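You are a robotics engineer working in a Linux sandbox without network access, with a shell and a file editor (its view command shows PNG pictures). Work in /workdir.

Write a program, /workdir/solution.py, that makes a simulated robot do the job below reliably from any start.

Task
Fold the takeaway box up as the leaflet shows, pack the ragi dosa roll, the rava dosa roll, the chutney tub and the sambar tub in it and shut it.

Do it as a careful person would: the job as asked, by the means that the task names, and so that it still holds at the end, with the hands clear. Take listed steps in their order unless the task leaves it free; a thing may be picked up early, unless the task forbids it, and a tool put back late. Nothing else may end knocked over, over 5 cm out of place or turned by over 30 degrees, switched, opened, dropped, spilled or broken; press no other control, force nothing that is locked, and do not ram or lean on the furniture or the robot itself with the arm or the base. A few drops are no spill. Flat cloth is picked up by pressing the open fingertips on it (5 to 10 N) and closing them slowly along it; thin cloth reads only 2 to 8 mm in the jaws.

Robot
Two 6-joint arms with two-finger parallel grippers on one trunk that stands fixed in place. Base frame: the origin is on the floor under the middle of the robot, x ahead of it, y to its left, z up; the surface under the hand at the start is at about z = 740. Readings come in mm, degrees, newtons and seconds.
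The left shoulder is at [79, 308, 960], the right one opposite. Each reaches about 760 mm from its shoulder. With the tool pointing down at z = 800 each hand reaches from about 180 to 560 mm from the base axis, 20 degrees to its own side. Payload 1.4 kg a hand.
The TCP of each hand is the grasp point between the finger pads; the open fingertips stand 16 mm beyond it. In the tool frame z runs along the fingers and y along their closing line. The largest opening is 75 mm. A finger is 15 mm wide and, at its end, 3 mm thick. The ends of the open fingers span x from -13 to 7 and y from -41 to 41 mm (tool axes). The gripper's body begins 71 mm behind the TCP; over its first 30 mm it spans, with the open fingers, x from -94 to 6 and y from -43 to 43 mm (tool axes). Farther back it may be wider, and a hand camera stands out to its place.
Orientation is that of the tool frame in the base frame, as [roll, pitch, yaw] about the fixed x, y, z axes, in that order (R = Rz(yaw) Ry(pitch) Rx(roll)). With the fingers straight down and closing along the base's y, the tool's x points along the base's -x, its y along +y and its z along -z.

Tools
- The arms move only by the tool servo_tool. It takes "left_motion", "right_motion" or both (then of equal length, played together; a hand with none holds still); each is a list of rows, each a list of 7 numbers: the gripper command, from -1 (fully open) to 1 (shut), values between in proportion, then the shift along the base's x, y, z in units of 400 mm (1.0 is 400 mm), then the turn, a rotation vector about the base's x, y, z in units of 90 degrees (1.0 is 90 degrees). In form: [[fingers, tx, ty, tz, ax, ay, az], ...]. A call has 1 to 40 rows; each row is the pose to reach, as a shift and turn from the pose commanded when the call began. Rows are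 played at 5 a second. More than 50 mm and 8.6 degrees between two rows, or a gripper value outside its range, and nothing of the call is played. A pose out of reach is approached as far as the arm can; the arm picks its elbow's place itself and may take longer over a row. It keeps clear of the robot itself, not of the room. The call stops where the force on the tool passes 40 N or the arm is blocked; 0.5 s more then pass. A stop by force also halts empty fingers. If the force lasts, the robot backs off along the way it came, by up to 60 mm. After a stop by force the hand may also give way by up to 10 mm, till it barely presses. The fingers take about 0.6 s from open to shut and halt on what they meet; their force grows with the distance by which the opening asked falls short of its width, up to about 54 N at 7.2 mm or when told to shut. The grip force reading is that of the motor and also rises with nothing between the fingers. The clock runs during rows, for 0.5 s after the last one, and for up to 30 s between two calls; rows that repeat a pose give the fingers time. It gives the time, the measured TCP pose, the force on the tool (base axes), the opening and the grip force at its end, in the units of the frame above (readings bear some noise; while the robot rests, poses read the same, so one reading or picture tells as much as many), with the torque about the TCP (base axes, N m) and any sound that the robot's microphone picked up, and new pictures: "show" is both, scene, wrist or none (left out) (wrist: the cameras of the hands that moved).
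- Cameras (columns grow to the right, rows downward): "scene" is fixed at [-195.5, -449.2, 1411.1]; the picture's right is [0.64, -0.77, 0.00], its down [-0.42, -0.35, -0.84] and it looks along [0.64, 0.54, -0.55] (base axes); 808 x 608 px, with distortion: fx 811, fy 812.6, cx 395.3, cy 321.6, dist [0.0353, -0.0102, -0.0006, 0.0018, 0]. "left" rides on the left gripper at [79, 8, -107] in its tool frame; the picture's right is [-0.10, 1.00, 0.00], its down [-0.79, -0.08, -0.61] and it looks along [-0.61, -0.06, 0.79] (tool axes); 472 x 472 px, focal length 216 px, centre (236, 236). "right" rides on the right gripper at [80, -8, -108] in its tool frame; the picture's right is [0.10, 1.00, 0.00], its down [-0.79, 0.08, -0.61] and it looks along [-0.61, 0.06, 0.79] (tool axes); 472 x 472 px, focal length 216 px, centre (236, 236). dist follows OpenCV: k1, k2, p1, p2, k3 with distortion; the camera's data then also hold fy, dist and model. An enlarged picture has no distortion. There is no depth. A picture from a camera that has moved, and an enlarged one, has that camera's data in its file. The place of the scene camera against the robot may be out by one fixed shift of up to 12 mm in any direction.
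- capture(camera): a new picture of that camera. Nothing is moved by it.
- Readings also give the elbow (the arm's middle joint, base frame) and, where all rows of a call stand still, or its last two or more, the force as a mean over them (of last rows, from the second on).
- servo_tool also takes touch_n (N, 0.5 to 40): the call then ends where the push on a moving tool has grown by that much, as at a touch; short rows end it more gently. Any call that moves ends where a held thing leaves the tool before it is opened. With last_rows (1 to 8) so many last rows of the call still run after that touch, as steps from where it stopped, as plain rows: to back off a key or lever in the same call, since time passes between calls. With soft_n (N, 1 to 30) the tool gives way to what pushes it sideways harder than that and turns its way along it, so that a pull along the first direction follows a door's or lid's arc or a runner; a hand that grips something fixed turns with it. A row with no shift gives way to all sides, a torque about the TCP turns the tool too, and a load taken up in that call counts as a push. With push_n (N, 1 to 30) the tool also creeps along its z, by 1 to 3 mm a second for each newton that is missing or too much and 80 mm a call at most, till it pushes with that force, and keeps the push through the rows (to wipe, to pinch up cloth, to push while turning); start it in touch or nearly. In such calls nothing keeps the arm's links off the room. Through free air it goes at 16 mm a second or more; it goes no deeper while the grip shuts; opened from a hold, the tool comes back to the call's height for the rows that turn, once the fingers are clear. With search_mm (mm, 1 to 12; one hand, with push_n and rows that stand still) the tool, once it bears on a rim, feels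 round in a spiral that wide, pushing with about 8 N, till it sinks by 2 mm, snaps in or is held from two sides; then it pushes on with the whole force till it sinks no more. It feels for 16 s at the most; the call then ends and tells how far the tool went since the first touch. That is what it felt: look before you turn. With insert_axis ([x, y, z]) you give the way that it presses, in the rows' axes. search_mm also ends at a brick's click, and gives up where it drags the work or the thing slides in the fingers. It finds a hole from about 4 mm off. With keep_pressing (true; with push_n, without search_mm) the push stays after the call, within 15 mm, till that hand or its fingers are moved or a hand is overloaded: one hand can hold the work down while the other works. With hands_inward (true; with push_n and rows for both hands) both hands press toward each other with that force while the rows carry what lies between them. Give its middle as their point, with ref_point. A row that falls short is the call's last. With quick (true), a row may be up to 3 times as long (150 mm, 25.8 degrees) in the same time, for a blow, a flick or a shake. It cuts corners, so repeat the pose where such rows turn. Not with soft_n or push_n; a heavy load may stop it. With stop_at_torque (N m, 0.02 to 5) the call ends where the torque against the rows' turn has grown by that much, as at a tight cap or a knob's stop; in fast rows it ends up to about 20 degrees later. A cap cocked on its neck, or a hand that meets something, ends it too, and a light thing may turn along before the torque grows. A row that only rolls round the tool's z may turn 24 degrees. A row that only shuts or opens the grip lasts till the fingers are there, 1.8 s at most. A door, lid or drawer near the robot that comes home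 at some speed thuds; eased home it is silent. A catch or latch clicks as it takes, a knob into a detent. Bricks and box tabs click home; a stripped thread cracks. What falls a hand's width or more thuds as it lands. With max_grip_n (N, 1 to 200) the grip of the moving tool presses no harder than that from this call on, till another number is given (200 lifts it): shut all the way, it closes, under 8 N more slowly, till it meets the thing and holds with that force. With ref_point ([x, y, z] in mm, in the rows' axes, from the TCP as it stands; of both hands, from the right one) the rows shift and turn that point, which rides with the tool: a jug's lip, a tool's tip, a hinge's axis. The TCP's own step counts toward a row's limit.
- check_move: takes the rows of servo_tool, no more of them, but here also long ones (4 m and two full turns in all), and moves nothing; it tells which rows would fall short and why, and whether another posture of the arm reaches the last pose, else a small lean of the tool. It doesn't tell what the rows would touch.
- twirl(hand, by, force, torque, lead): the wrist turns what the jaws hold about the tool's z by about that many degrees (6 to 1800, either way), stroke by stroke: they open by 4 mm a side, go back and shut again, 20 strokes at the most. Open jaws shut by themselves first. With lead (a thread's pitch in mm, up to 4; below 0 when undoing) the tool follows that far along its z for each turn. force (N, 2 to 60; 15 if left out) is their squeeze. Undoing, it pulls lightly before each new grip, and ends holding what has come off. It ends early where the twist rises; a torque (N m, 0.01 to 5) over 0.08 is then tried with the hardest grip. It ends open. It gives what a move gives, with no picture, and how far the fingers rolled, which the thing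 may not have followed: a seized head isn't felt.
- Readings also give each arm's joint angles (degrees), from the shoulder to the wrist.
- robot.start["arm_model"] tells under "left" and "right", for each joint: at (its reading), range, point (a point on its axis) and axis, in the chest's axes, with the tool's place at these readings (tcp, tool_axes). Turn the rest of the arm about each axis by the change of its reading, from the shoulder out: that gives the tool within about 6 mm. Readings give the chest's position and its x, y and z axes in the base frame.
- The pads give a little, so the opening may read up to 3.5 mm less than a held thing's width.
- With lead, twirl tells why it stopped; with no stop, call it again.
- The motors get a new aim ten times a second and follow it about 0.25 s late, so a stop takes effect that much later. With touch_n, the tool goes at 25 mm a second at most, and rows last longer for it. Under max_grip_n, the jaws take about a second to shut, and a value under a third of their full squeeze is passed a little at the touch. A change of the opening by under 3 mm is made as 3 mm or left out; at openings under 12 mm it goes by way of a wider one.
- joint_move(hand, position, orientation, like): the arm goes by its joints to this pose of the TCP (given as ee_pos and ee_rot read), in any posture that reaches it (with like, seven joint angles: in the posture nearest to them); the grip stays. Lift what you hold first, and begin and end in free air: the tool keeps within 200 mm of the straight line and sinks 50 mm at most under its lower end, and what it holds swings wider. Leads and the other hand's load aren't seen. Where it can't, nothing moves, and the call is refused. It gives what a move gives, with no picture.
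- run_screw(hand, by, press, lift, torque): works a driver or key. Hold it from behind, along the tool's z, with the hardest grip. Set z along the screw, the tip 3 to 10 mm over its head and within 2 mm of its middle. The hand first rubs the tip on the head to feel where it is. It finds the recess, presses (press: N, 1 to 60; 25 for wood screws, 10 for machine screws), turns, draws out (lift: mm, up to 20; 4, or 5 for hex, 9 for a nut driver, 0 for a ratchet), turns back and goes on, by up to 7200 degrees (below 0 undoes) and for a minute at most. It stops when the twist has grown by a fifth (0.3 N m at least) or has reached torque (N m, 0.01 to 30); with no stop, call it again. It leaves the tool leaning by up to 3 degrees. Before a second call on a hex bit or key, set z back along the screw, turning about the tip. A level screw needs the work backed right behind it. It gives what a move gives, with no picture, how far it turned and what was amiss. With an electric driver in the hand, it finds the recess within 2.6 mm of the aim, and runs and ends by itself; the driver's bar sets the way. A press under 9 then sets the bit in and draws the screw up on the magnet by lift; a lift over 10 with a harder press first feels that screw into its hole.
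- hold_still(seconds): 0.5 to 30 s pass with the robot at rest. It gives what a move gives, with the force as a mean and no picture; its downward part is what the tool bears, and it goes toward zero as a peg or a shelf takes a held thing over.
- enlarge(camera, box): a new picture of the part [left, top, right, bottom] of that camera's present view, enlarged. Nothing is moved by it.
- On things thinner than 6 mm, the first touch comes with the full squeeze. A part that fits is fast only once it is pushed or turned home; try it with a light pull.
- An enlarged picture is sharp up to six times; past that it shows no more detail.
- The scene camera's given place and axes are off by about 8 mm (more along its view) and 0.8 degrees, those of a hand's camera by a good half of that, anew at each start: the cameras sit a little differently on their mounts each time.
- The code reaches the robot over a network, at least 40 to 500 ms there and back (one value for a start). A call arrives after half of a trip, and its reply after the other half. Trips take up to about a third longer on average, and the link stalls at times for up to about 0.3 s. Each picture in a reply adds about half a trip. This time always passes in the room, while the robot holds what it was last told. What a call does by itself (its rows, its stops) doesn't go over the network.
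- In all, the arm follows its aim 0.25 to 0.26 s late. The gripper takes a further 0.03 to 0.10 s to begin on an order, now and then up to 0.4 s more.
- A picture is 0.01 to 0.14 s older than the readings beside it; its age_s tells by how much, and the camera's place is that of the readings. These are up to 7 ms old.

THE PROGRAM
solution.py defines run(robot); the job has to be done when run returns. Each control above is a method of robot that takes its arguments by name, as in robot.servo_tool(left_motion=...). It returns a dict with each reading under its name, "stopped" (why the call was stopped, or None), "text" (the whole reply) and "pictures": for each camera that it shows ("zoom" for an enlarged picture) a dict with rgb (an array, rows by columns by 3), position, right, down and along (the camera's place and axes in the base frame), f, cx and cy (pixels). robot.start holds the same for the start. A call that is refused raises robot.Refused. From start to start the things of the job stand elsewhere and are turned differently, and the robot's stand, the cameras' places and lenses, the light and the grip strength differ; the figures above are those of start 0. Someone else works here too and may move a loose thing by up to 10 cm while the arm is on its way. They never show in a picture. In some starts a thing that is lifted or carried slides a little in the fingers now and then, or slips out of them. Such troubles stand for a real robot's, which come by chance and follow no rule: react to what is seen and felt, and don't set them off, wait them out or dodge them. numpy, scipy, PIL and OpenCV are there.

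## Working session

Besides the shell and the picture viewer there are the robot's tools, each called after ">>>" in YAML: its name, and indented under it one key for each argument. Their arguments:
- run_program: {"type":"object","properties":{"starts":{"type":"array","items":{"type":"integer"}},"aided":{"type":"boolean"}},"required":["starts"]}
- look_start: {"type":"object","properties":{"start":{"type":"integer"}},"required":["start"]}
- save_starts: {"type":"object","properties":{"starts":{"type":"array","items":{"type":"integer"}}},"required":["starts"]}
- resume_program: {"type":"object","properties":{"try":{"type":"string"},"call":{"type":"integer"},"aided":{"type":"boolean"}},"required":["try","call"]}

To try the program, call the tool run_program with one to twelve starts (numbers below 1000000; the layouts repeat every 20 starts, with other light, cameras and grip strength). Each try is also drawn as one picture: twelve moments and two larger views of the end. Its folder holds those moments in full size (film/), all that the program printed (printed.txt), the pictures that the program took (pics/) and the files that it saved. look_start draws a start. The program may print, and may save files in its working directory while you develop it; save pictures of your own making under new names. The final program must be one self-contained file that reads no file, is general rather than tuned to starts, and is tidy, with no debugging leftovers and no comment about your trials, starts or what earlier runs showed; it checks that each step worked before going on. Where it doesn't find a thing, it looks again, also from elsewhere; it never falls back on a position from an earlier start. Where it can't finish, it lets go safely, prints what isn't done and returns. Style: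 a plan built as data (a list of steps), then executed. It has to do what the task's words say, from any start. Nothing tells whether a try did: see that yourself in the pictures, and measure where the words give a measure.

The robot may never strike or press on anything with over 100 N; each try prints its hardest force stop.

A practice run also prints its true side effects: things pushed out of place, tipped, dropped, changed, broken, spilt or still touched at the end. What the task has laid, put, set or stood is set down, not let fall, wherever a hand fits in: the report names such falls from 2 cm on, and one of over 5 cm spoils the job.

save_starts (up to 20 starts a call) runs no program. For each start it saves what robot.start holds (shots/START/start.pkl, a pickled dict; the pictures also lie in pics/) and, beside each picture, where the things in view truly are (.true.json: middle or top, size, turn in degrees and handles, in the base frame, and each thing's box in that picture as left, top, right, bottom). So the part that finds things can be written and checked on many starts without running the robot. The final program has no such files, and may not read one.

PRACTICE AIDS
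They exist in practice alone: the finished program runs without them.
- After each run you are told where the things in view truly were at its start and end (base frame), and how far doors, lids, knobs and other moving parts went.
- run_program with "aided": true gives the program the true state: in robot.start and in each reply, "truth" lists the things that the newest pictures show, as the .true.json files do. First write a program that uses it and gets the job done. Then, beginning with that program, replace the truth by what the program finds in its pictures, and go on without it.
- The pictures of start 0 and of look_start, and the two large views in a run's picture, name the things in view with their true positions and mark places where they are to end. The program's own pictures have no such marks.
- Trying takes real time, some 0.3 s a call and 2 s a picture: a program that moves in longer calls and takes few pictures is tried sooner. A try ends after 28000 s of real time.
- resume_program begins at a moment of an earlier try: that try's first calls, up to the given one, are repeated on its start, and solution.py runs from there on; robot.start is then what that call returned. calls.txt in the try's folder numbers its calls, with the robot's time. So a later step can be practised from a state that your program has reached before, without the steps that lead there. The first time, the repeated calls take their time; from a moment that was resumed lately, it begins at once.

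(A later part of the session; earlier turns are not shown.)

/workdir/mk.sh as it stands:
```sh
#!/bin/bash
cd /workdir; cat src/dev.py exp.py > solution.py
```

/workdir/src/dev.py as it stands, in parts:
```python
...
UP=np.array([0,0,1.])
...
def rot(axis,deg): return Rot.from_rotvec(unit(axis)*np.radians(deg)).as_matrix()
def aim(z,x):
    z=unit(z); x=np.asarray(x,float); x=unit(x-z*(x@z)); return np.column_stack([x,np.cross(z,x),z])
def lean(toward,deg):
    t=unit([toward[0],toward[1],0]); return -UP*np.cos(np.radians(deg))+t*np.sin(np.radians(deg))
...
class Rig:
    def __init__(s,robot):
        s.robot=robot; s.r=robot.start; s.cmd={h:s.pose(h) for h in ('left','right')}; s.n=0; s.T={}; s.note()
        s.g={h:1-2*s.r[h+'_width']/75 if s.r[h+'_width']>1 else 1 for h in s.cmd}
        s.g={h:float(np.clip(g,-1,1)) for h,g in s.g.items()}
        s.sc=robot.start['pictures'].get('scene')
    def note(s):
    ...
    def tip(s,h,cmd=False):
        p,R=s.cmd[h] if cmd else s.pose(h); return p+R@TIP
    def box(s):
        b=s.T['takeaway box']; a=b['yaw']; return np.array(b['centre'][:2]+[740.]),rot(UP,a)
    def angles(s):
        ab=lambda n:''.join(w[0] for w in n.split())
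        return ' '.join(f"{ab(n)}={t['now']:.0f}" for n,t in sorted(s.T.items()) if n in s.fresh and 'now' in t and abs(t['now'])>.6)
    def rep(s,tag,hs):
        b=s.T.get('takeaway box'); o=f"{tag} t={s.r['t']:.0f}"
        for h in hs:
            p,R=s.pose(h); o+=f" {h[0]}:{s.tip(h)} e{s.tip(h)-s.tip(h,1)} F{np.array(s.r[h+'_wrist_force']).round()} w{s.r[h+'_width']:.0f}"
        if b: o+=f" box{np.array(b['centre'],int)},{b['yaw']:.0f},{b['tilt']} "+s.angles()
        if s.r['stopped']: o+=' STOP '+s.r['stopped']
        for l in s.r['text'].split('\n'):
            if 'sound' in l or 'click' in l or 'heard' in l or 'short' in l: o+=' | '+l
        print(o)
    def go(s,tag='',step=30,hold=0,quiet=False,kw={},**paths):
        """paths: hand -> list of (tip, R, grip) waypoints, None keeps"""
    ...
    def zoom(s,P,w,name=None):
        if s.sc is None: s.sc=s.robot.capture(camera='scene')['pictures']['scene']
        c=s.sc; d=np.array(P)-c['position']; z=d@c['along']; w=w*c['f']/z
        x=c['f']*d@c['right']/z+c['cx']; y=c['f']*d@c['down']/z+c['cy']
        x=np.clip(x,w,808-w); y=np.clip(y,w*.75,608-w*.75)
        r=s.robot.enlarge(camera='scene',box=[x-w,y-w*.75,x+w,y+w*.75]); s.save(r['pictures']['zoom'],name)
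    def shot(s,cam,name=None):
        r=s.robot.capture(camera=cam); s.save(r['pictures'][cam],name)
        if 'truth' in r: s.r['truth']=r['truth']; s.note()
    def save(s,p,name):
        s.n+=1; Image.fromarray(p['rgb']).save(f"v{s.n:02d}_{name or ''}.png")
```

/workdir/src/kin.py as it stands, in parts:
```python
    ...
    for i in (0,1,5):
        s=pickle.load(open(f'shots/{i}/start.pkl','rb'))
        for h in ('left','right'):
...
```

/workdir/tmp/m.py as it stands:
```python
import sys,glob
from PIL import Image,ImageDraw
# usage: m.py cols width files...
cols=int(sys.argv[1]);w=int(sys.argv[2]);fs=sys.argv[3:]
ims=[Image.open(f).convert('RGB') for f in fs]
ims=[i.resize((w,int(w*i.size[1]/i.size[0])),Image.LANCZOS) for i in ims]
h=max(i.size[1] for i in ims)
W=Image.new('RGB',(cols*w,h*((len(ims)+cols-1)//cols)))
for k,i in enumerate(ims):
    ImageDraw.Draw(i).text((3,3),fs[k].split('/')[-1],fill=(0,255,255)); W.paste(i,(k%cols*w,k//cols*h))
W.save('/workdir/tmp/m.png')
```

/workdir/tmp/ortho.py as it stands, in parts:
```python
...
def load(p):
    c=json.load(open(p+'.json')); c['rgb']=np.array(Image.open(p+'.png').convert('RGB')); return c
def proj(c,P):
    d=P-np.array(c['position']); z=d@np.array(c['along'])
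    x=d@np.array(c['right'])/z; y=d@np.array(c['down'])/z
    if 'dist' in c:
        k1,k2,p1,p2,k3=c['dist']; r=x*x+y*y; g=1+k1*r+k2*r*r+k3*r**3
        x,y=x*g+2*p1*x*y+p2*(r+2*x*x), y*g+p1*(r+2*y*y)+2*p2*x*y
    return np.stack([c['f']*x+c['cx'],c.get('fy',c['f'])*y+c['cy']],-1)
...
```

View /workdir/tmp/m.png

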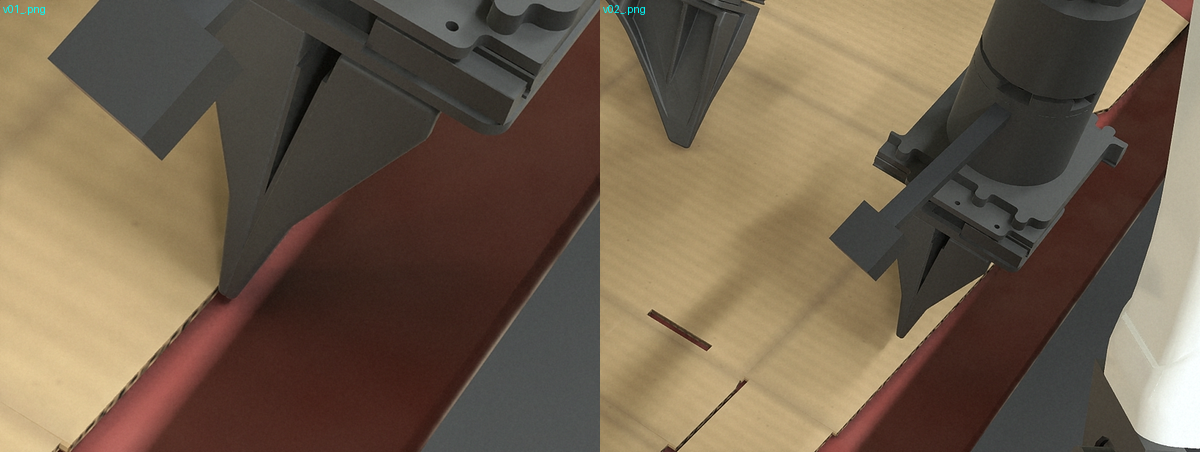

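```bash
cd /workdir; cat > exp.py <<'E'
def run(robot):
    g=Rig(robot); o,B=g.box(); W=lambda u,v,z:o+B@np.array([u,v,z],float); U,V=B[:,0],B[:,1]
    Rr=aim(lean([.5,.8],20),[-1,0,0])
    g.go('pre',left=[(W(160,-20,80),aim(lean(-U,5),-V),1)],right=[(W(-20,30,80),Rr,1)],quiet=True)
    g.go('down',step=15,right=[(W(-20,30,-12),)],hold=2)
    for name,ln,grip,xd in [('A',20,1,'v'),('B',45,1,'v'),('D',15,-1,'v'),('E',45,-1,'v'),('F',10,1,'u'),('G',35,1,'u')]:
        o,B=g.box(); U,V=B[:,0],B[:,1]
        R=aim(lean(-U,ln),-V if xd=='v' else U)
        off=np.zeros(3)
        if grip<0: off=-R[:,1]*np.sign(R[:,1]@U)*37.5
        if xd=='u': off=off+U*7
        P=lambda u,z:W(u,-20,z)+off
        g.go('',left=[(P(155,25),R,grip)],quiet=True)
        g.go('touch',step=10,left=[(P(155,-4),)],hold=1,quiet=True)
        z0=g.tip('left')[2]-P(0,0)[2]
        g.go('',left=[(P(155,z0+1.2),)],quiet=True)
        g.go(f'{name} z0={z0:.1f} in',step=4,left=[(P(133,z0+.6),)])
        e=(g.tip('left')-off-o)@U; out=f'   edge at {e:.1f}:'
        for a in (4,8,16,26):
            r=40; g.go('',left=[(P(133-r+r*np.cos(np.radians(a)),z0+.6+53*np.sin(np.radians(a))),)],quiet=True)
            out+=f" [{a}: {g.angles()} e={(g.tip('left')-g.tip('left',1))@U:.1f}]"
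        print(out)
        g.zoom(W(130,-20,10),60,name)
        g.go('',left=[(P(165,25),)],quiet=True); print('   rest',g.angles())
        if g.T['right side']['now']>1:
            g.go('',left=[(W(165,-20,60),aim(-UP,-V),1),(W(135,-20,60),),(W(135,-20,0),),(W(135,-20,40),)],quiet=True); print('   flat',g.angles())
E
./mk.sh
```

```text
(no output)
```

>>> run_program:
  starts: [13]
  aided: true

```text
start 13: the program ran to its end; ended at 69 s after 62 calls; force stops 0; side effects: dosa box is still touched; picture: runs/006_start13/film.png
truly, at the start (base frame, mm): takeaway box middle [446.0, 59.0, 741.0], turned 149.0 degrees; ragi dosa roll middle [572.0, -518.0, 756.0], turned -151.0 degrees; takeaway box inside top [445.0, 57.0, 743.0], turned 149.0 degrees; rava dosa roll middle [518.0, -545.0, 756.0], turned -154.0 degrees; chutney tub middle [396.0, 349.0, 754.0], turned 160.0 degrees; sambar tub middle [618.0, 324.0, 754.0], turned -48.0 degrees; takeaway box right side middle [345.0, 119.0, 741.0], turned to 0.0 degrees (shut 90.0, open 0.0); takeaway box right back ear middle [282.0, 14.0, 741.0], turned to 0.0 degrees (shut 90.0, open 0.0); takeaway box right front ear middle [407.0, 224.0, 741.0], turned to -0.0 degrees (shut 90.0, open 0.0); takeaway box back wall middle [383.0, -47.0, 741.0], turned to -0.0 degrees (shut 90.0, open 0.0); takeaway box front wall middle [509.0, 165.0, 741.0], turned to -0.0 degrees (shut 90.0, open 0.0); takeaway box wall top middle [524.0, 191.0, 741.0], turned to -0.0 degrees (shut 90.0, open 0.0); takeaway box right lid wing middle [229.0, -97.0, 741.0], turned to 0.0 degrees (shut 90.0, open 0.0); takeaway box inner wall middle [539.0, 216.0, 741.0], turned to -0.0 degrees (shut 90.0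, open 0.0); takeaway box left side middle [548.0, -1.0, 741.0], turned to 0.0 degrees (shut 90.0, open 0.0); takeaway box lid middle [323.0, -149.0, 741.0], turned to 0.0 degrees (shut 90.0, open 0.0)
truly, at the end (base frame, mm): takeaway box middle [447.0, 61.0, 741.0], turned 149.0 degrees; ragi dosa roll middle [572.0, -518.0, 756.0], turned -151.0 degrees; takeaway box inside top [446.0, 59.0, 743.0], turned 149.0 degrees; rava dosa roll middle [518.0, -545.0, 756.0], turned -154.0 degrees; chutney tub middle [396.0, 349.0, 754.0], turned 160.0 degrees; sambar tub middle [618.0, 324.0, 754.0], turned -48.0 degrees; takeaway box right side middle [346.0, 121.0, 741.0], turned to 0.0 degrees (shut 90.0, open 0.0); takeaway box back wall middle [384.0, -45.0, 741.0], turned to 0.0 degrees (shut 90.0, open 0.0); takeaway box left side middle [549.0, 0.0, 742.0], turned to 0.0 degrees (shut 90.0, open 0.0); takeaway box right front ear middle [408.0, 226.0, 742.0], turned to 0.2 degrees (shut 90.0, open 0.0); takeaway box left back ear middle [486.0, -105.0, 742.0], turned to 0.1 degrees (shut 90.0, open 0.0); takeaway box right back ear middle [283.0, 16.0, 742.0], turned to 1.2 degrees (shut 90.0, open 0.0); takeaway box front wall middle [510.0, 167.0, 741.0], turned to -0.0 degrees (shut 90.0, open 0.0); takeaway box left front ear middle [611.0, 106.0, 742.0], turned to -0.0 degrees (shut 90.0, open 0.0); takeaway box wall top middle [525.0, 192.0, 742.0], turned to -0.0 degrees (shut 90.0, open 0.0); takeaway box lid middle [324.0, -147.0, 742.0], turned to -0.0 degrees (shut 90.0, open 0.0)
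truly, parts that move: takeaway box right side turns from 90 (shut) to 0 (open) degrees: 0 at the start, -0.2 to 0 on the way, 0 at the end; takeaway box right back ear turns from 90 (shut) to 0 (open) degrees: 0 at the start, 0 to 1.3 on the way, 1.2 at the end; takeaway box right front ear turns from 90 (shut) to 0 (open) degrees: -0 at the start, -0 to 0.2 on the way, 0.2 at the end; takeaway box back wall turns from 90 (shut) to 0 (open) degrees: -0 at the start, -0 to -0 on the way, 0 at the end; takeaway box front wall turns from 90 (shut) to 0 (open) degrees: -0 at the start, -0 to -0 on the way, -0 at the end; takeaway box wall top turns from 90 (shut) to 0 (open) degrees: -0 at the start, -0 to -0 on the way, -0 at the end; takeaway box right lid wing turns from 90 (shut) to 0 (open) degrees: 0 at the start, 0 to 0 on the way, 0 at the end; takeaway box inner wall turns from 90 (shut) to 0 (open) degrees: -0 at the start, -0 to -0 on the way, -0 at the end
down t=7 r:[444.7  24.1 740.6] e[-3.   1.1 12.6] F[-1. -5. 18.] w0 box[446  59 741],149,0 
A z0=-3.2 in t=12 l:[332.3 150.1 736.9] e[-10.    5.5  -0.5] F[-15.   3.  27.] w0 box[447  59 741],149,0 rbe=1
   edge at 144.4: [4: rbe=1 e=10.9] [8: rbe=1 e=4.4] [16: rbe=1 e=-0.5] [26: rbe=1 e=-0.8]
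   rest rbe=1
B z0=-1.4 in t=22 l:[343.8 144.2 741.3] e[ 0.5 -0.4  2.1] F[-0.  0. -4.] w0 box[447  59 741],149,0 rbe=1
   edge at 132.3: [4: rbe=1 e=-1.3] [8: rbe=1 e=-0.6] [16: rbe=1 e=-0.3] [26: rbe=1 e=-0.6]
   rest rbe=1
D z0=-2.0 in t=32 l:[366.9 132.8 749. ] e[-7.5  5.8  0.6] F[-6.  2.  7.] w75 box[447  60 741],149,0 rbe=1
   edge at 142.4: [4: rbe=1 e=6.3] [8: rbe=1 e=-0.6] [16: rbe=1 e=-0.5] [26: rbe=1 e=-0.7]
   rest rbe=1
E z0=-2.1 in t=42 l:[367.6 132.4 767.3] e[1.5 0.4 2.4] F[-1.  1.  2.] w75 box[447  60 741],149,0 rbe=1
   edge at 131.9: [4: rbe=1 e=-0.6] [8: rbe=1 e=-1.0] [16: rbe=1 e=-1.0] [26: rbe=1 e=-0.1]
   rest rbe=1
F z0=-0.9 in t=54 l:[335.2 151.4 741.5] e[-2.1  2.2  1.8] F[-3.  3.  4.] w0 box[447  60 741],149,0 rbe=1
   edge at 135.9: [4: rbe=1 e=1.9] [8: rbe=1 e=-1.1] [16: rbe=1 e=-0.9] [26: rbe=1 e=-1.5]
   rest rbe=1
G z0=-1.7 in t=64 l:[338.1 149.1 740.8] e[ 0.8 -0.2  1.9] F[-3.  2.  2.] w0 box[447  61 741],149,0 rbe=1
   edge at 132.2: [4: rbe=1 e=-0.5] [8: rbe=1 e=-1.1] [16: rbe=1 e=-1.0] [26: rbe=1 e=-1.5]
   rest rbe=1
```

```bash
cd /workdir
python3 tmp/m.py 3 500 runs/006_start13/v0*.png
```

```text
(no output)
```

View /workdir/tmp/m.png

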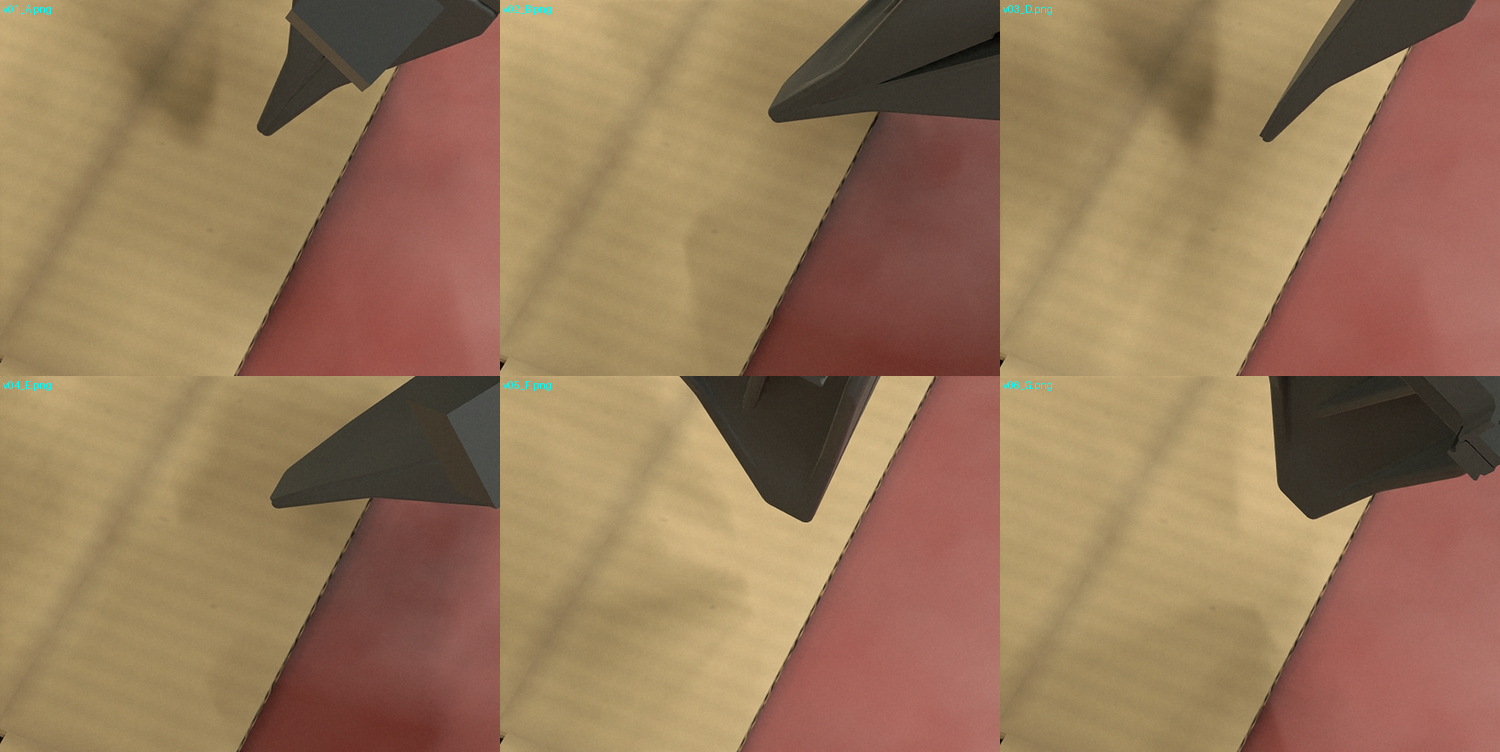

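```bash
cd /workdir; cat > tmp/lay.py <<'E'
import sys; sys.path.insert(0,'tmp')
from ortho import *
import pickle
ims=[]
s=.28
for i in range(20):
    c=pickle.load(open(f'shots/{i}/start.pkl','rb'))['pictures']['scene']
    Y,X=np.meshgrid(np.arange(750,-750,-1/s),np.arange(950,50,-1/s))
    m=proj(c,np.stack([X,Y,X*0+740],-1)).astype(np.float32)
    im=cv2.remap(c['rgb'],m[...,0],m[...,1],cv2.INTER_LINEAR)
    for x in (200,400,600,800): cv2.line(im,(0,int((950-x)*s)),(999,int((950-x)*s)),(0,255,255))
    for y in (-400,0,400): cv2.line(im,(int((750-y)*s),0),(int((750-y)*s),999),(0,255,255))
    cv2.putText(im,str(i),(3,20),0,.7,(255,255,0),2); ims.append(im)
Image.fromarray(np.vstack([np.hstack(ims[r*4:r*4+4]) for r in range(5)])).save('tmp/m.png')
E
python3 tmp/lay.py; cat > exp.py <<'E'
def run(robot):
    g=Rig(robot)
    Rr=aim(lean([0,1],50),[0,0,1])
    g.go('',right=[(np.array([350,-60,860.]),Rr,-1)],left=[(np.array([350,120,860.]),aim(-UP,[-1,0,0]),-1)])
    p=robot.capture(camera='right')['pictures']['right']; g.save(p,'')
    def z(P,name):
        d=P-p['position']; zz=d@p['along']; x=p['f']*d@p['right']/zz+236; y=p['f']*d@p['down']/zz+236
        print(x,y,zz); g.save(robot.enlarge(camera='right',box=[x-40,y-40,x+40,y+40])['pictures']['zoom'],name)
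    Q=np.array([350,-10,900.])
    g.go('',left=[(Q+[37.5,0,0],aim(lean([0,-1],20),[0,-1,0])@rot([0,0,1],0),-1)]); z(Q,'edge'); g.shot('right')
    g.go('',left=[(Q,None,1)]); z(Q,'edge_closed')
    g.go('',left=[(Q,aim(lean([0,-1],20),[-1,0,0]),1)]); z(Q,'face')
    g.go('',left=[(Q+g.cmd['left'][1][:,1]*-37.5,None,-1)]); z(Q,'pad'); g.shot('right')
E
./mk.sh
```

```text
(no output)
```

View /workdir/tmp/m.png

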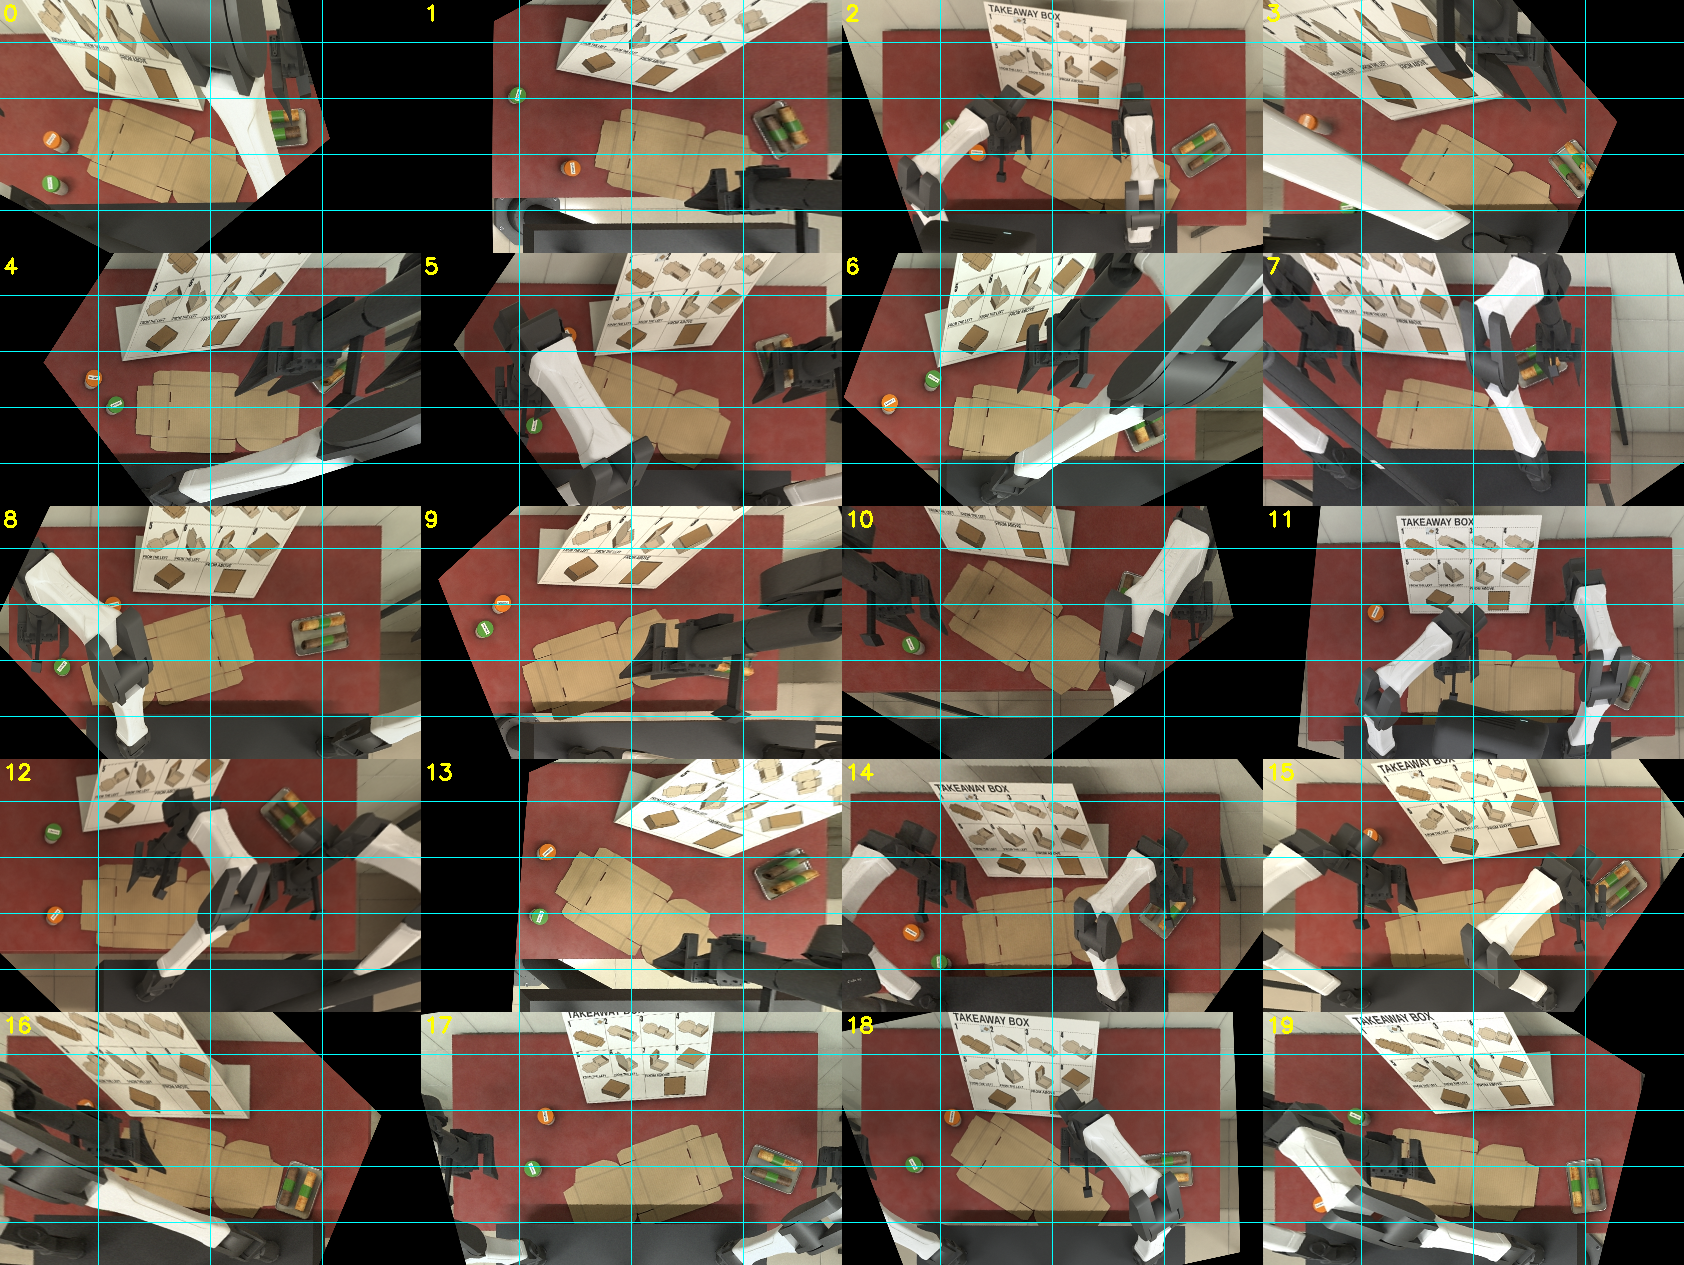

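>>> run_program:
  starts: [13]

```text
start 13: the program ran to its end; ended at 14 s after 12 calls; force stops 0; side effects: none; picture: runs/007_start13/film.png
truly, at the start (base frame, mm): takeaway box middle [446.0, 59.0, 741.0], turned 149.0 degrees; ragi dosa roll middle [572.0, -518.0, 756.0], turned -151.0 degrees; takeaway box inside top [445.0, 57.0, 743.0], turned 149.0 degrees; rava dosa roll middle [518.0, -545.0, 756.0], turned -154.0 degrees; chutney tub middle [396.0, 349.0, 754.0], turned 160.0 degrees; sambar tub middle [618.0, 324.0, 754.0], turned -48.0 degrees; takeaway box right side middle [345.0, 119.0, 741.0], turned to 0.0 degrees (shut 90.0, open 0.0); takeaway box right back ear middle [282.0, 14.0, 741.0], turned to 0.0 degrees (shut 90.0, open 0.0); takeaway box right front ear middle [407.0, 224.0, 741.0], turned to -0.0 degrees (shut 90.0, open 0.0); takeaway box back wall middle [383.0, -47.0, 741.0], turned to -0.0 degrees (shut 90.0, open 0.0); takeaway box front wall middle [509.0, 165.0, 741.0], turned to -0.0 degrees (shut 90.0, open 0.0); takeaway box wall top middle [524.0, 191.0, 741.0], turned to -0.0 degrees (shut 90.0, open 0.0); takeaway box right lid wing middle [229.0, -97.0, 741.0], turned to 0.0 degrees (shut 90.0, open 0.0); takeaway box inner wall middle [539.0, 216.0, 741.0], turned to -0.0 degrees (shut 90.0, open 0.0); takeaway box left side middle [548.0, -1.0, 741.0], turned to 0.0 degrees (shut 90.0, open 0.0); takeaway box lid middle [323.0, -149.0, 741.0], turned to 0.0 degrees (shut 90.0, open 0.0)
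truly, at the end (base frame, mm): takeaway box middle [446.0, 59.0, 741.0], turned 149.0 degrees; ragi dosa roll middle [572.0, -518.0, 756.0], turned -151.0 degrees; takeaway box inside top [445.0, 57.0, 743.0], turned 149.0 degrees; rava dosa roll middle [518.0, -545.0, 756.0], turned -154.0 degrees; chutney tub middle [396.0, 349.0, 754.0], turned 160.0 degrees; sambar tub middle [618.0, 324.0, 754.0], turned -48.0 degrees; takeaway box back wall middle [383.0, -47.0, 741.0], turned to -0.0 degrees (shut 90.0, open 0.0); takeaway box lid middle [323.0, -149.0, 741.0], turned to 0.0 degrees (shut 90.0, open 0.0); takeaway box right back ear middle [282.0, 14.0, 741.0], turned to 0.0 degrees (shut 90.0, open 0.0); takeaway box right lid wing middle [229.0, -97.0, 741.0], turned to 0.0 degrees (shut 90.0, open 0.0); takeaway box left back ear middle [485.0, -107.0, 741.0], turned to 0.0 degrees (shut 90.0, open 0.0); takeaway box left lid wing middle [414.0, -207.0, 741.0], turned to 0.0 degrees (shut 90.0, open 0.0); takeaway box right side middle [345.0, 119.0, 741.0], turned to 0.0 degrees (shut 90.0, open 0.0); takeaway box lid flap middle [265.0, -246.0, 741.0], turned to 0.0 degrees (shut 90.0, open 0.0); takeaway box left side middle [548.0, -1.0, 741.0], turned to 0.0 degrees (shut 90.0, open 0.0); takeaway box front wall middle [509.0, 165.0, 741.0], turned to -0.0 degrees (shut 90.0, open 0.0)
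truly, parts that move: takeaway box right side turns from 90 (shut) to 0 (open) degrees: 0 at the start, 0 to 0 on the way, 0 at the end; takeaway box right back ear turns from 90 (shut) to 0 (open) degrees: 0 at the start, 0 to 0 on the way, 0 at the end; takeaway box right front ear turns from 90 (shut) to 0 (open) degrees: -0 at the start, -0 to -0 on the way, -0 at the end; takeaway box back wall turns from 90 (shut) to 0 (open) degrees: -0 at the start, -0 to -0 on the way, -0 at the end; takeaway box front wall turns from 90 (shut) to 0 (open) degrees: -0 at the start, -0 to -0 on the way, -0 at the end; takeaway box wall top turns from 90 (shut) to 0 (open) degrees: -0 at the start, -0 to -0 on the way, -0 at the end; takeaway box right lid wing turns from 90 (shut) to 0 (open) degrees: 0 at the start, 0 to 0 on the way, 0 at the end; takeaway box inner wall turns from 90 (shut) to 0 (open) degrees: -0 at the start, -0 to -0 on the way, -0 at the end
 t=4 r:[350.7 -59.6 861. ] e[0.7 0.4 1. ] F[-2. -2.  2.] w75 l:[349.4 121.1 860.2] e[-0.6  1.1  0.2] F[-5.  3.  0.] w75
 t=7 l:[386.1  -2.3 897. ] e[-1.4  7.7 -3. ] F[ 4. -2.  0.] w75 | left hand out of reach, approached as far as the arm can: row 14 (row 14: joint 6 at its end (1 is at the shoulder); short by 7.0 mm and 5.0 degrees)
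245.8741156296612 112.37732920195444 119.16925000000005
 t=9 l:[376.4  -1.8 898.1] e[26.4  8.2 -1.9] F[ 1. -0. -0.] w0 | left hand out of reach, approached as far as the arm can: row 1 (row 1: joint 6 at its end (1 is at the shoulder); short by 10.0 mm and 0.0 degrees)
245.8741156296612 112.37732920195444 119.16925000000005
 t=13 l:[378.3  -1.3 898.2] e[28.3  8.7 -1.8] F[-1. -0.  1.] w0
245.8741156296612 112.37732920195444 119.16925000000005
 t=14 l:[377.  -37.5 911. ] e[27.   7.7 -1.9] F[-6.  4. -2.] w75
245.8741156296612 112.37732920195444 119.16925000000005
```

```bash
cd /workdir; python3 tmp/m.py 4 420 runs/007_start13/v0[2-7]*.png
```

```text
(no output)
```

View /workdir/tmp/m.png

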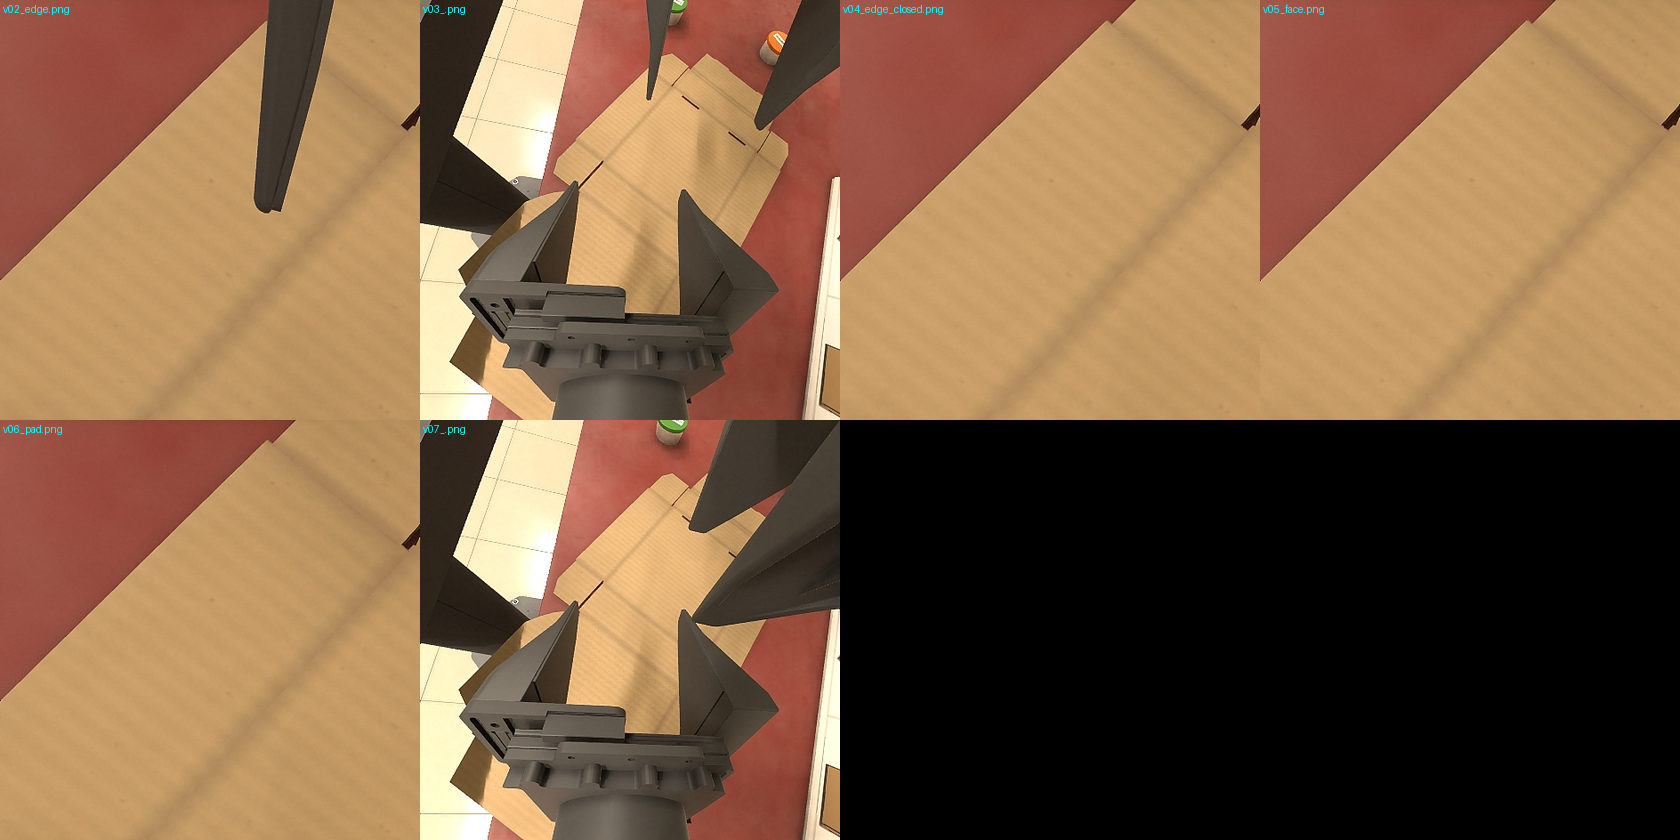

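```bash
cd /workdir; python3 - <<'E'
s=open('src/dev.py').read()
s=s.replace("            if s.r['stopped']:\n                s.rep","            if s.r['stopped'] or 'out of reach' in s.r['text']:\n                s.rep")
open('src/dev.py','w').write(s)
E
cat > exp.py <<'E'
def run(robot):
    g=Rig(robot); o,B=g.box(); W=lambda u,v,z:o+B@np.array([u,v,z],float); U,V=B[:,0],B[:,1]
    Rr=aim(lean([.5,.8],20),[-1,0,0])
    g.go('pre',left=[(W(160,-20,80),aim(lean(-U,5),-V),1)],right=[(W(-20,30,80),Rr,1)],quiet=True)
    g.go('down',step=15,right=[(W(-20,30,-16),)],hold=2)
    for name,ln,pre,edge in [('A',8,20,'side'),('B',20,25,'side'),('C',8,12,'ear')]:
        o,B=g.box(); U,V=B[:,0],B[:,1]
        E,N,X=(W(144.8,-10,0),-U,-V) if edge=='side' else (W(115,-153,0),V,U)
        R=aim(lean(N,ln),X)
        off=R[:,1]*np.sign(R[:,1]@N)*37.5
        P=lambda d,z:E+N*d+UP*z+off
        g.go('',left=[(g.tip('left')+UP*30,),(P(-8,25),R,-1)],quiet=True)
        g.go('touch',step=10,left=[(P(-8,-4),)],hold=1,quiet=True)
        z0=g.tip('left')[2]-P(0,0)[2]
        print(name,'z0',z0)
        def st(d,z):
            g.go('',step=4,left=[(P(d,z),)],quiet=True,hold=1); t=g.tip('left')-P(0,0); F=np.array(g.r['left_wrist_force'])
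            print(f"  c{d:.0f},{z:.1f} m{t@N:.1f},{t[2]:.1f} F{F@N:.0f},{F[2]:.0f} {g.angles()} {(g.box()[0]-o)[:2]}")
        st(-8,z0+.5); st(pre*.5,z0+.5); st(pre,z0+.5)
        g.zoom(E,30,name)
        for dz in (2,4,6,8,11,15): st(pre,z0+dz)
        g.zoom(E,60,name)
        g.go('',left=[(P(-20,25),)],quiet=True); print('   rest',g.angles())
E
./mk.sh
```

```text
(no output)
```

>>> run_program:
  starts: [13]
  aided: true

```text
start 13: the program ran to its end; ended at 53 s after 44 calls; force stops 0; side effects: dosa box is still touched; picture: runs/008_start13/film.png
truly, at the start (base frame, mm): takeaway box middle [446.0, 59.0, 741.0], turned 149.0 degrees; ragi dosa roll middle [572.0, -518.0, 756.0], turned -151.0 degrees; takeaway box inside top [445.0, 57.0, 743.0], turned 149.0 degrees; rava dosa roll middle [518.0, -545.0, 756.0], turned -154.0 degrees; chutney tub middle [396.0, 349.0, 754.0], turned 160.0 degrees; sambar tub middle [618.0, 324.0, 754.0], turned -48.0 degrees; takeaway box right side middle [345.0, 119.0, 741.0], turned to 0.0 degrees (shut 90.0, open 0.0); takeaway box right back ear middle [282.0, 14.0, 741.0], turned to 0.0 degrees (shut 90.0, open 0.0); takeaway box right front ear middle [407.0, 224.0, 741.0], turned to -0.0 degrees (shut 90.0, open 0.0); takeaway box back wall middle [383.0, -47.0, 741.0], turned to -0.0 degrees (shut 90.0, open 0.0); takeaway box front wall middle [509.0, 165.0, 741.0], turned to -0.0 degrees (shut 90.0, open 0.0); takeaway box wall top middle [524.0, 191.0, 741.0], turned to -0.0 degrees (shut 90.0, open 0.0); takeaway box right lid wing middle [229.0, -97.0, 741.0], turned to 0.0 degrees (shut 90.0, open 0.0); takeaway box inner wall middle [539.0, 216.0, 741.0], turned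 to -0.0 degrees (shut 90.0, open 0.0); takeaway box left side middle [548.0, -1.0, 741.0], turned to 0.0 degrees (shut 90.0, open 0.0); takeaway box lid middle [323.0, -149.0, 741.0], turned to 0.0 degrees (shut 90.0, open 0.0)
truly, at the end (base frame, mm): takeaway box middle [448.0, 61.0, 741.0], turned 149.0 degrees; ragi dosa roll middle [572.0, -518.0, 756.0], turned -151.0 degrees; takeaway box inside top [447.0, 60.0, 743.0], turned 149.0 degrees; rava dosa roll middle [518.0, -545.0, 756.0], turned -154.0 degrees; chutney tub middle [396.0, 349.0, 754.0], turned 160.0 degrees; sambar tub middle [618.0, 324.0, 754.0], turned -48.0 degrees; takeaway box right front ear middle [409.0, 227.0, 742.0], turned to -0.1 degrees (shut 90.0, open 0.0); takeaway box back wall middle [384.0, -45.0, 741.0], turned to 0.1 degrees (shut 90.0, open 0.0); takeaway box left side middle [549.0, 1.0, 742.0], turned to 0.1 degrees (shut 90.0, open 0.0); takeaway box wall top middle [526.0, 193.0, 742.0], turned to -0.0 degrees (shut 90.0, open 0.0); takeaway box front wall middle [511.0, 167.0, 741.0], turned to -0.0 degrees (shut 90.0, open 0.0); takeaway box inner wall middle [541.0, 218.0, 742.0], turned to -0.0 degrees (shut 90.0, open 0.0); takeaway box left back ear middle [486.0, -104.0, 742.0], turned to 0.1 degrees (shut 90.0, open 0.0); takeaway box right side middle [346.0, 122.0, 742.0], turned to 0.7 degrees (shut 90.0, open 0.0); takeaway box right back ear middle [284.0, 17.0, 742.0], turned to 0.0 degrees (shut 90.0, open 0.0); takeaway box left front ear middle [612.0, 106.0, 742.0], turned to -0.0 degrees (shut 90.0, open 0.0)
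truly, parts that move: takeaway box right side turns from 90 (shut) to 0 (open) degrees: 0 at the start, 0 to 4.4 on the way, 0.7 at the end; takeaway box right back ear turns from 90 (shut) to 0 (open) degrees: 0 at the start, 0 to 0 on the way, 0 at the end; takeaway box right front ear turns from 90 (shut) to 0 (open) degrees: -0 at the start, -0.1 to 13.8 on the way, -0.1 at the end; takeaway box back wall turns from 90 (shut) to 0 (open) degrees: -0 at the start, -0 to 0.1 on the way, 0.1 at the end; takeaway box front wall turns from 90 (shut) to 0 (open) degrees: -0 at the start, -0 to -0 on the way, -0 at the end; takeaway box wall top turns from 90 (shut) to 0 (open) degrees: -0 at the start, -0 to -0 on the way, -0 at the end; takeaway box right lid wing turns from 90 (shut) to 0 (open) degrees: 0 at the start, 0 to 0 on the way, 0 at the end; takeaway box inner wall turns from 90 (shut) to 0 (open) degrees: -0 at the start, -0 to -0 on the way, -0 at the end
down t=7 r:[444.   24.4 739.8] e[-3.7  1.5 15.8] F[-4. -9. 23.] w0 box[446  59 741],149,0 
A z0 -1.3671185597065687
  c-8,-0.9 m-8.4,-1.0 F2,0  [0. 0.]
  c10,-0.9 m0.4,-1.7 F-4,1  [0. 0.]
  c20,-0.9 m1.0,-2.9 F-8,5  [1. 0.]
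  c20,0.6 m1.1,-2.7 F-6,0  [1. 0.]
  c20,2.6 m1.2,-1.5 F-3,-2 rs=1 [1. 0.]
  c20,4.6 m1.4,0.5 F-2,-4 rs=3 [1. 0.]
  c20,6.6 m1.5,2.2 F-2,-4 rs=4 [1. 1.]
  c20,9.6 m17.6,8.7 F0,-2 rs=1 [1. 1.]
  c20,13.6 m20.4,12.6 F1,-2 rs=1 [1. 1.]
   rest rs=1
B z0 -2.4703424926336766
  c-8,-2.0 m-8.4,-2.1 F-1,0 rs=1 [0. 0.]
  c12,-2.0 m0.8,-3.8 F-7,10  [0. 0.]
  c25,-2.0 m1.2,-5.8 F-10,18  [0. 0.]
  c25,-0.5 m1.3,-5.6 F-9,16  [0. 0.]
  c25,1.5 m1.9,-4.9 F-7,9  [0. 0.]
  c25,3.5 m2.0,-4.4 F-2,-1  [0. 0.]
  c25,5.5 m2.5,-3.4 F-4,-3 rs=1 [0. 0.]
  c25,8.5 m2.4,-1.5 F-4,-3 rs=3 [0. 1.]
  c25,12.5 m20.5,9.8 F1,-2 rs=1 [0. 1.]
   rest rs=1
C z0 -0.7746983317864533
  c-8,-0.3 m-7.9,0.2 F-0,1 rs=1 [1. 0.]
  c6,-0.3 m1.1,-0.6 F-3,-1 rs=1 [1. 0.]
  c12,-0.3 m2.2,-1.3 F-4,-1 rs=1 [1. 0.]
  c12,1.2 m2.0,-0.5 F-3,-1 rfe=1 rs=1 [1. 0.]
  c12,3.2 m2.2,1.2 F-5,-2 rfe=2 rs=1 [1. 0.]
  c12,5.2 m2.4,3.2 F-4,-1 rfe=5 rs=1 [1. 0.]
  c12,7.2 m2.3,5.3 F-4,-1 rfe=6 rs=1 [1. 0.]
  c12,10.2 m2.5,8.3 F-3,-2 rfe=10 rs=1 [1. 0.]
  c12,14.2 m3.2,13.0 F-2,-1 rfe=14 rs=1 [1. 0.]
   rest rs=1
```

```bash
cd /workdir
cat > exp.py <<'E'
cs=lambda a:(np.cos(np.radians(a)),np.sin(np.radians(a)))
def run(robot):
    g=Rig(robot); o,B=g.box(); W=lambda u,v,z:o+B@np.array([u,v,z],float); U,V=B[:,0],B[:,1]
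    Rr=aim(lean([.5,.8],20),[-1,0,0])
    g.go('pre',left=[(W(160,-120,80),aim(lean(-U,5),-V),1)],right=[(W(-20,30,80),Rr,1)],quiet=True)
    g.go('down',step=15,right=[(W(-20,30,-16),)],hold=2)
    o,B=g.box(); U,V=B[:,0],B[:,1]
    H,N=W(115,-93.2,0),V
    R=aim(lean(N,15),U)
    off=R[:,1]*np.sign(R[:,1]@N)*20; gr=1-2*40/75
    P=lambda r,a,z=0:H-N*r*cs(a)[0]+UP*(r*cs(a)[1]+z)+off
    R=aim(lean(N,8),U); off=R[:,1]*np.sign(R[:,1]@N)*37.5; gr=-1
    g.go('',left=[(P(68,0,25),R,gr)],quiet=True)
    g.go('touch',step=10,left=[(P(68,0,-4),)],hold=1,quiet=True)
    z0=g.tip('left')[2]-P(0,0)[2]
    def st(tag,*w):
        g.go('',step=6,left=[(x,) for x in w],quiet=True,hold=1); t=g.tip('left')-P(0,0); F=np.array(g.r['left_wrist_force'])
        print(f"  {tag} m{t@N:.1f},{t[2]:.1f} F{F@N:.0f},{F[2]:.0f} {g.angles()} {(g.box()[0]-o)[:2]}")
    st('in',P(68,0,z0+.5),P(47,0,z0+.5))
    for a in (15,30,40,50,60,70): st(a,P(47,a,z0+2))
    g.zoom(H,80)
    st('off',P(70,60)); st('wait',P(70,60),P(71,60),P(70,60),P(71,60))
    R=aim(lean(N,15),U); off=np.zeros(3)-N*3
    g.go('',left=[(P(85,40),),(P(85,20),R,1),(P(70,0,3),)],quiet=True)
    for top in (75,90,110,130,150):
        st(f'push{top}',*[P(42,a,2) for a in range(10,top+1,5)])
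        st('back',*[P(42,a,2) for a in range(top,9,-10)])
    g.zoom(H,80)
E
./mk.sh
```

```text
(no output)
```

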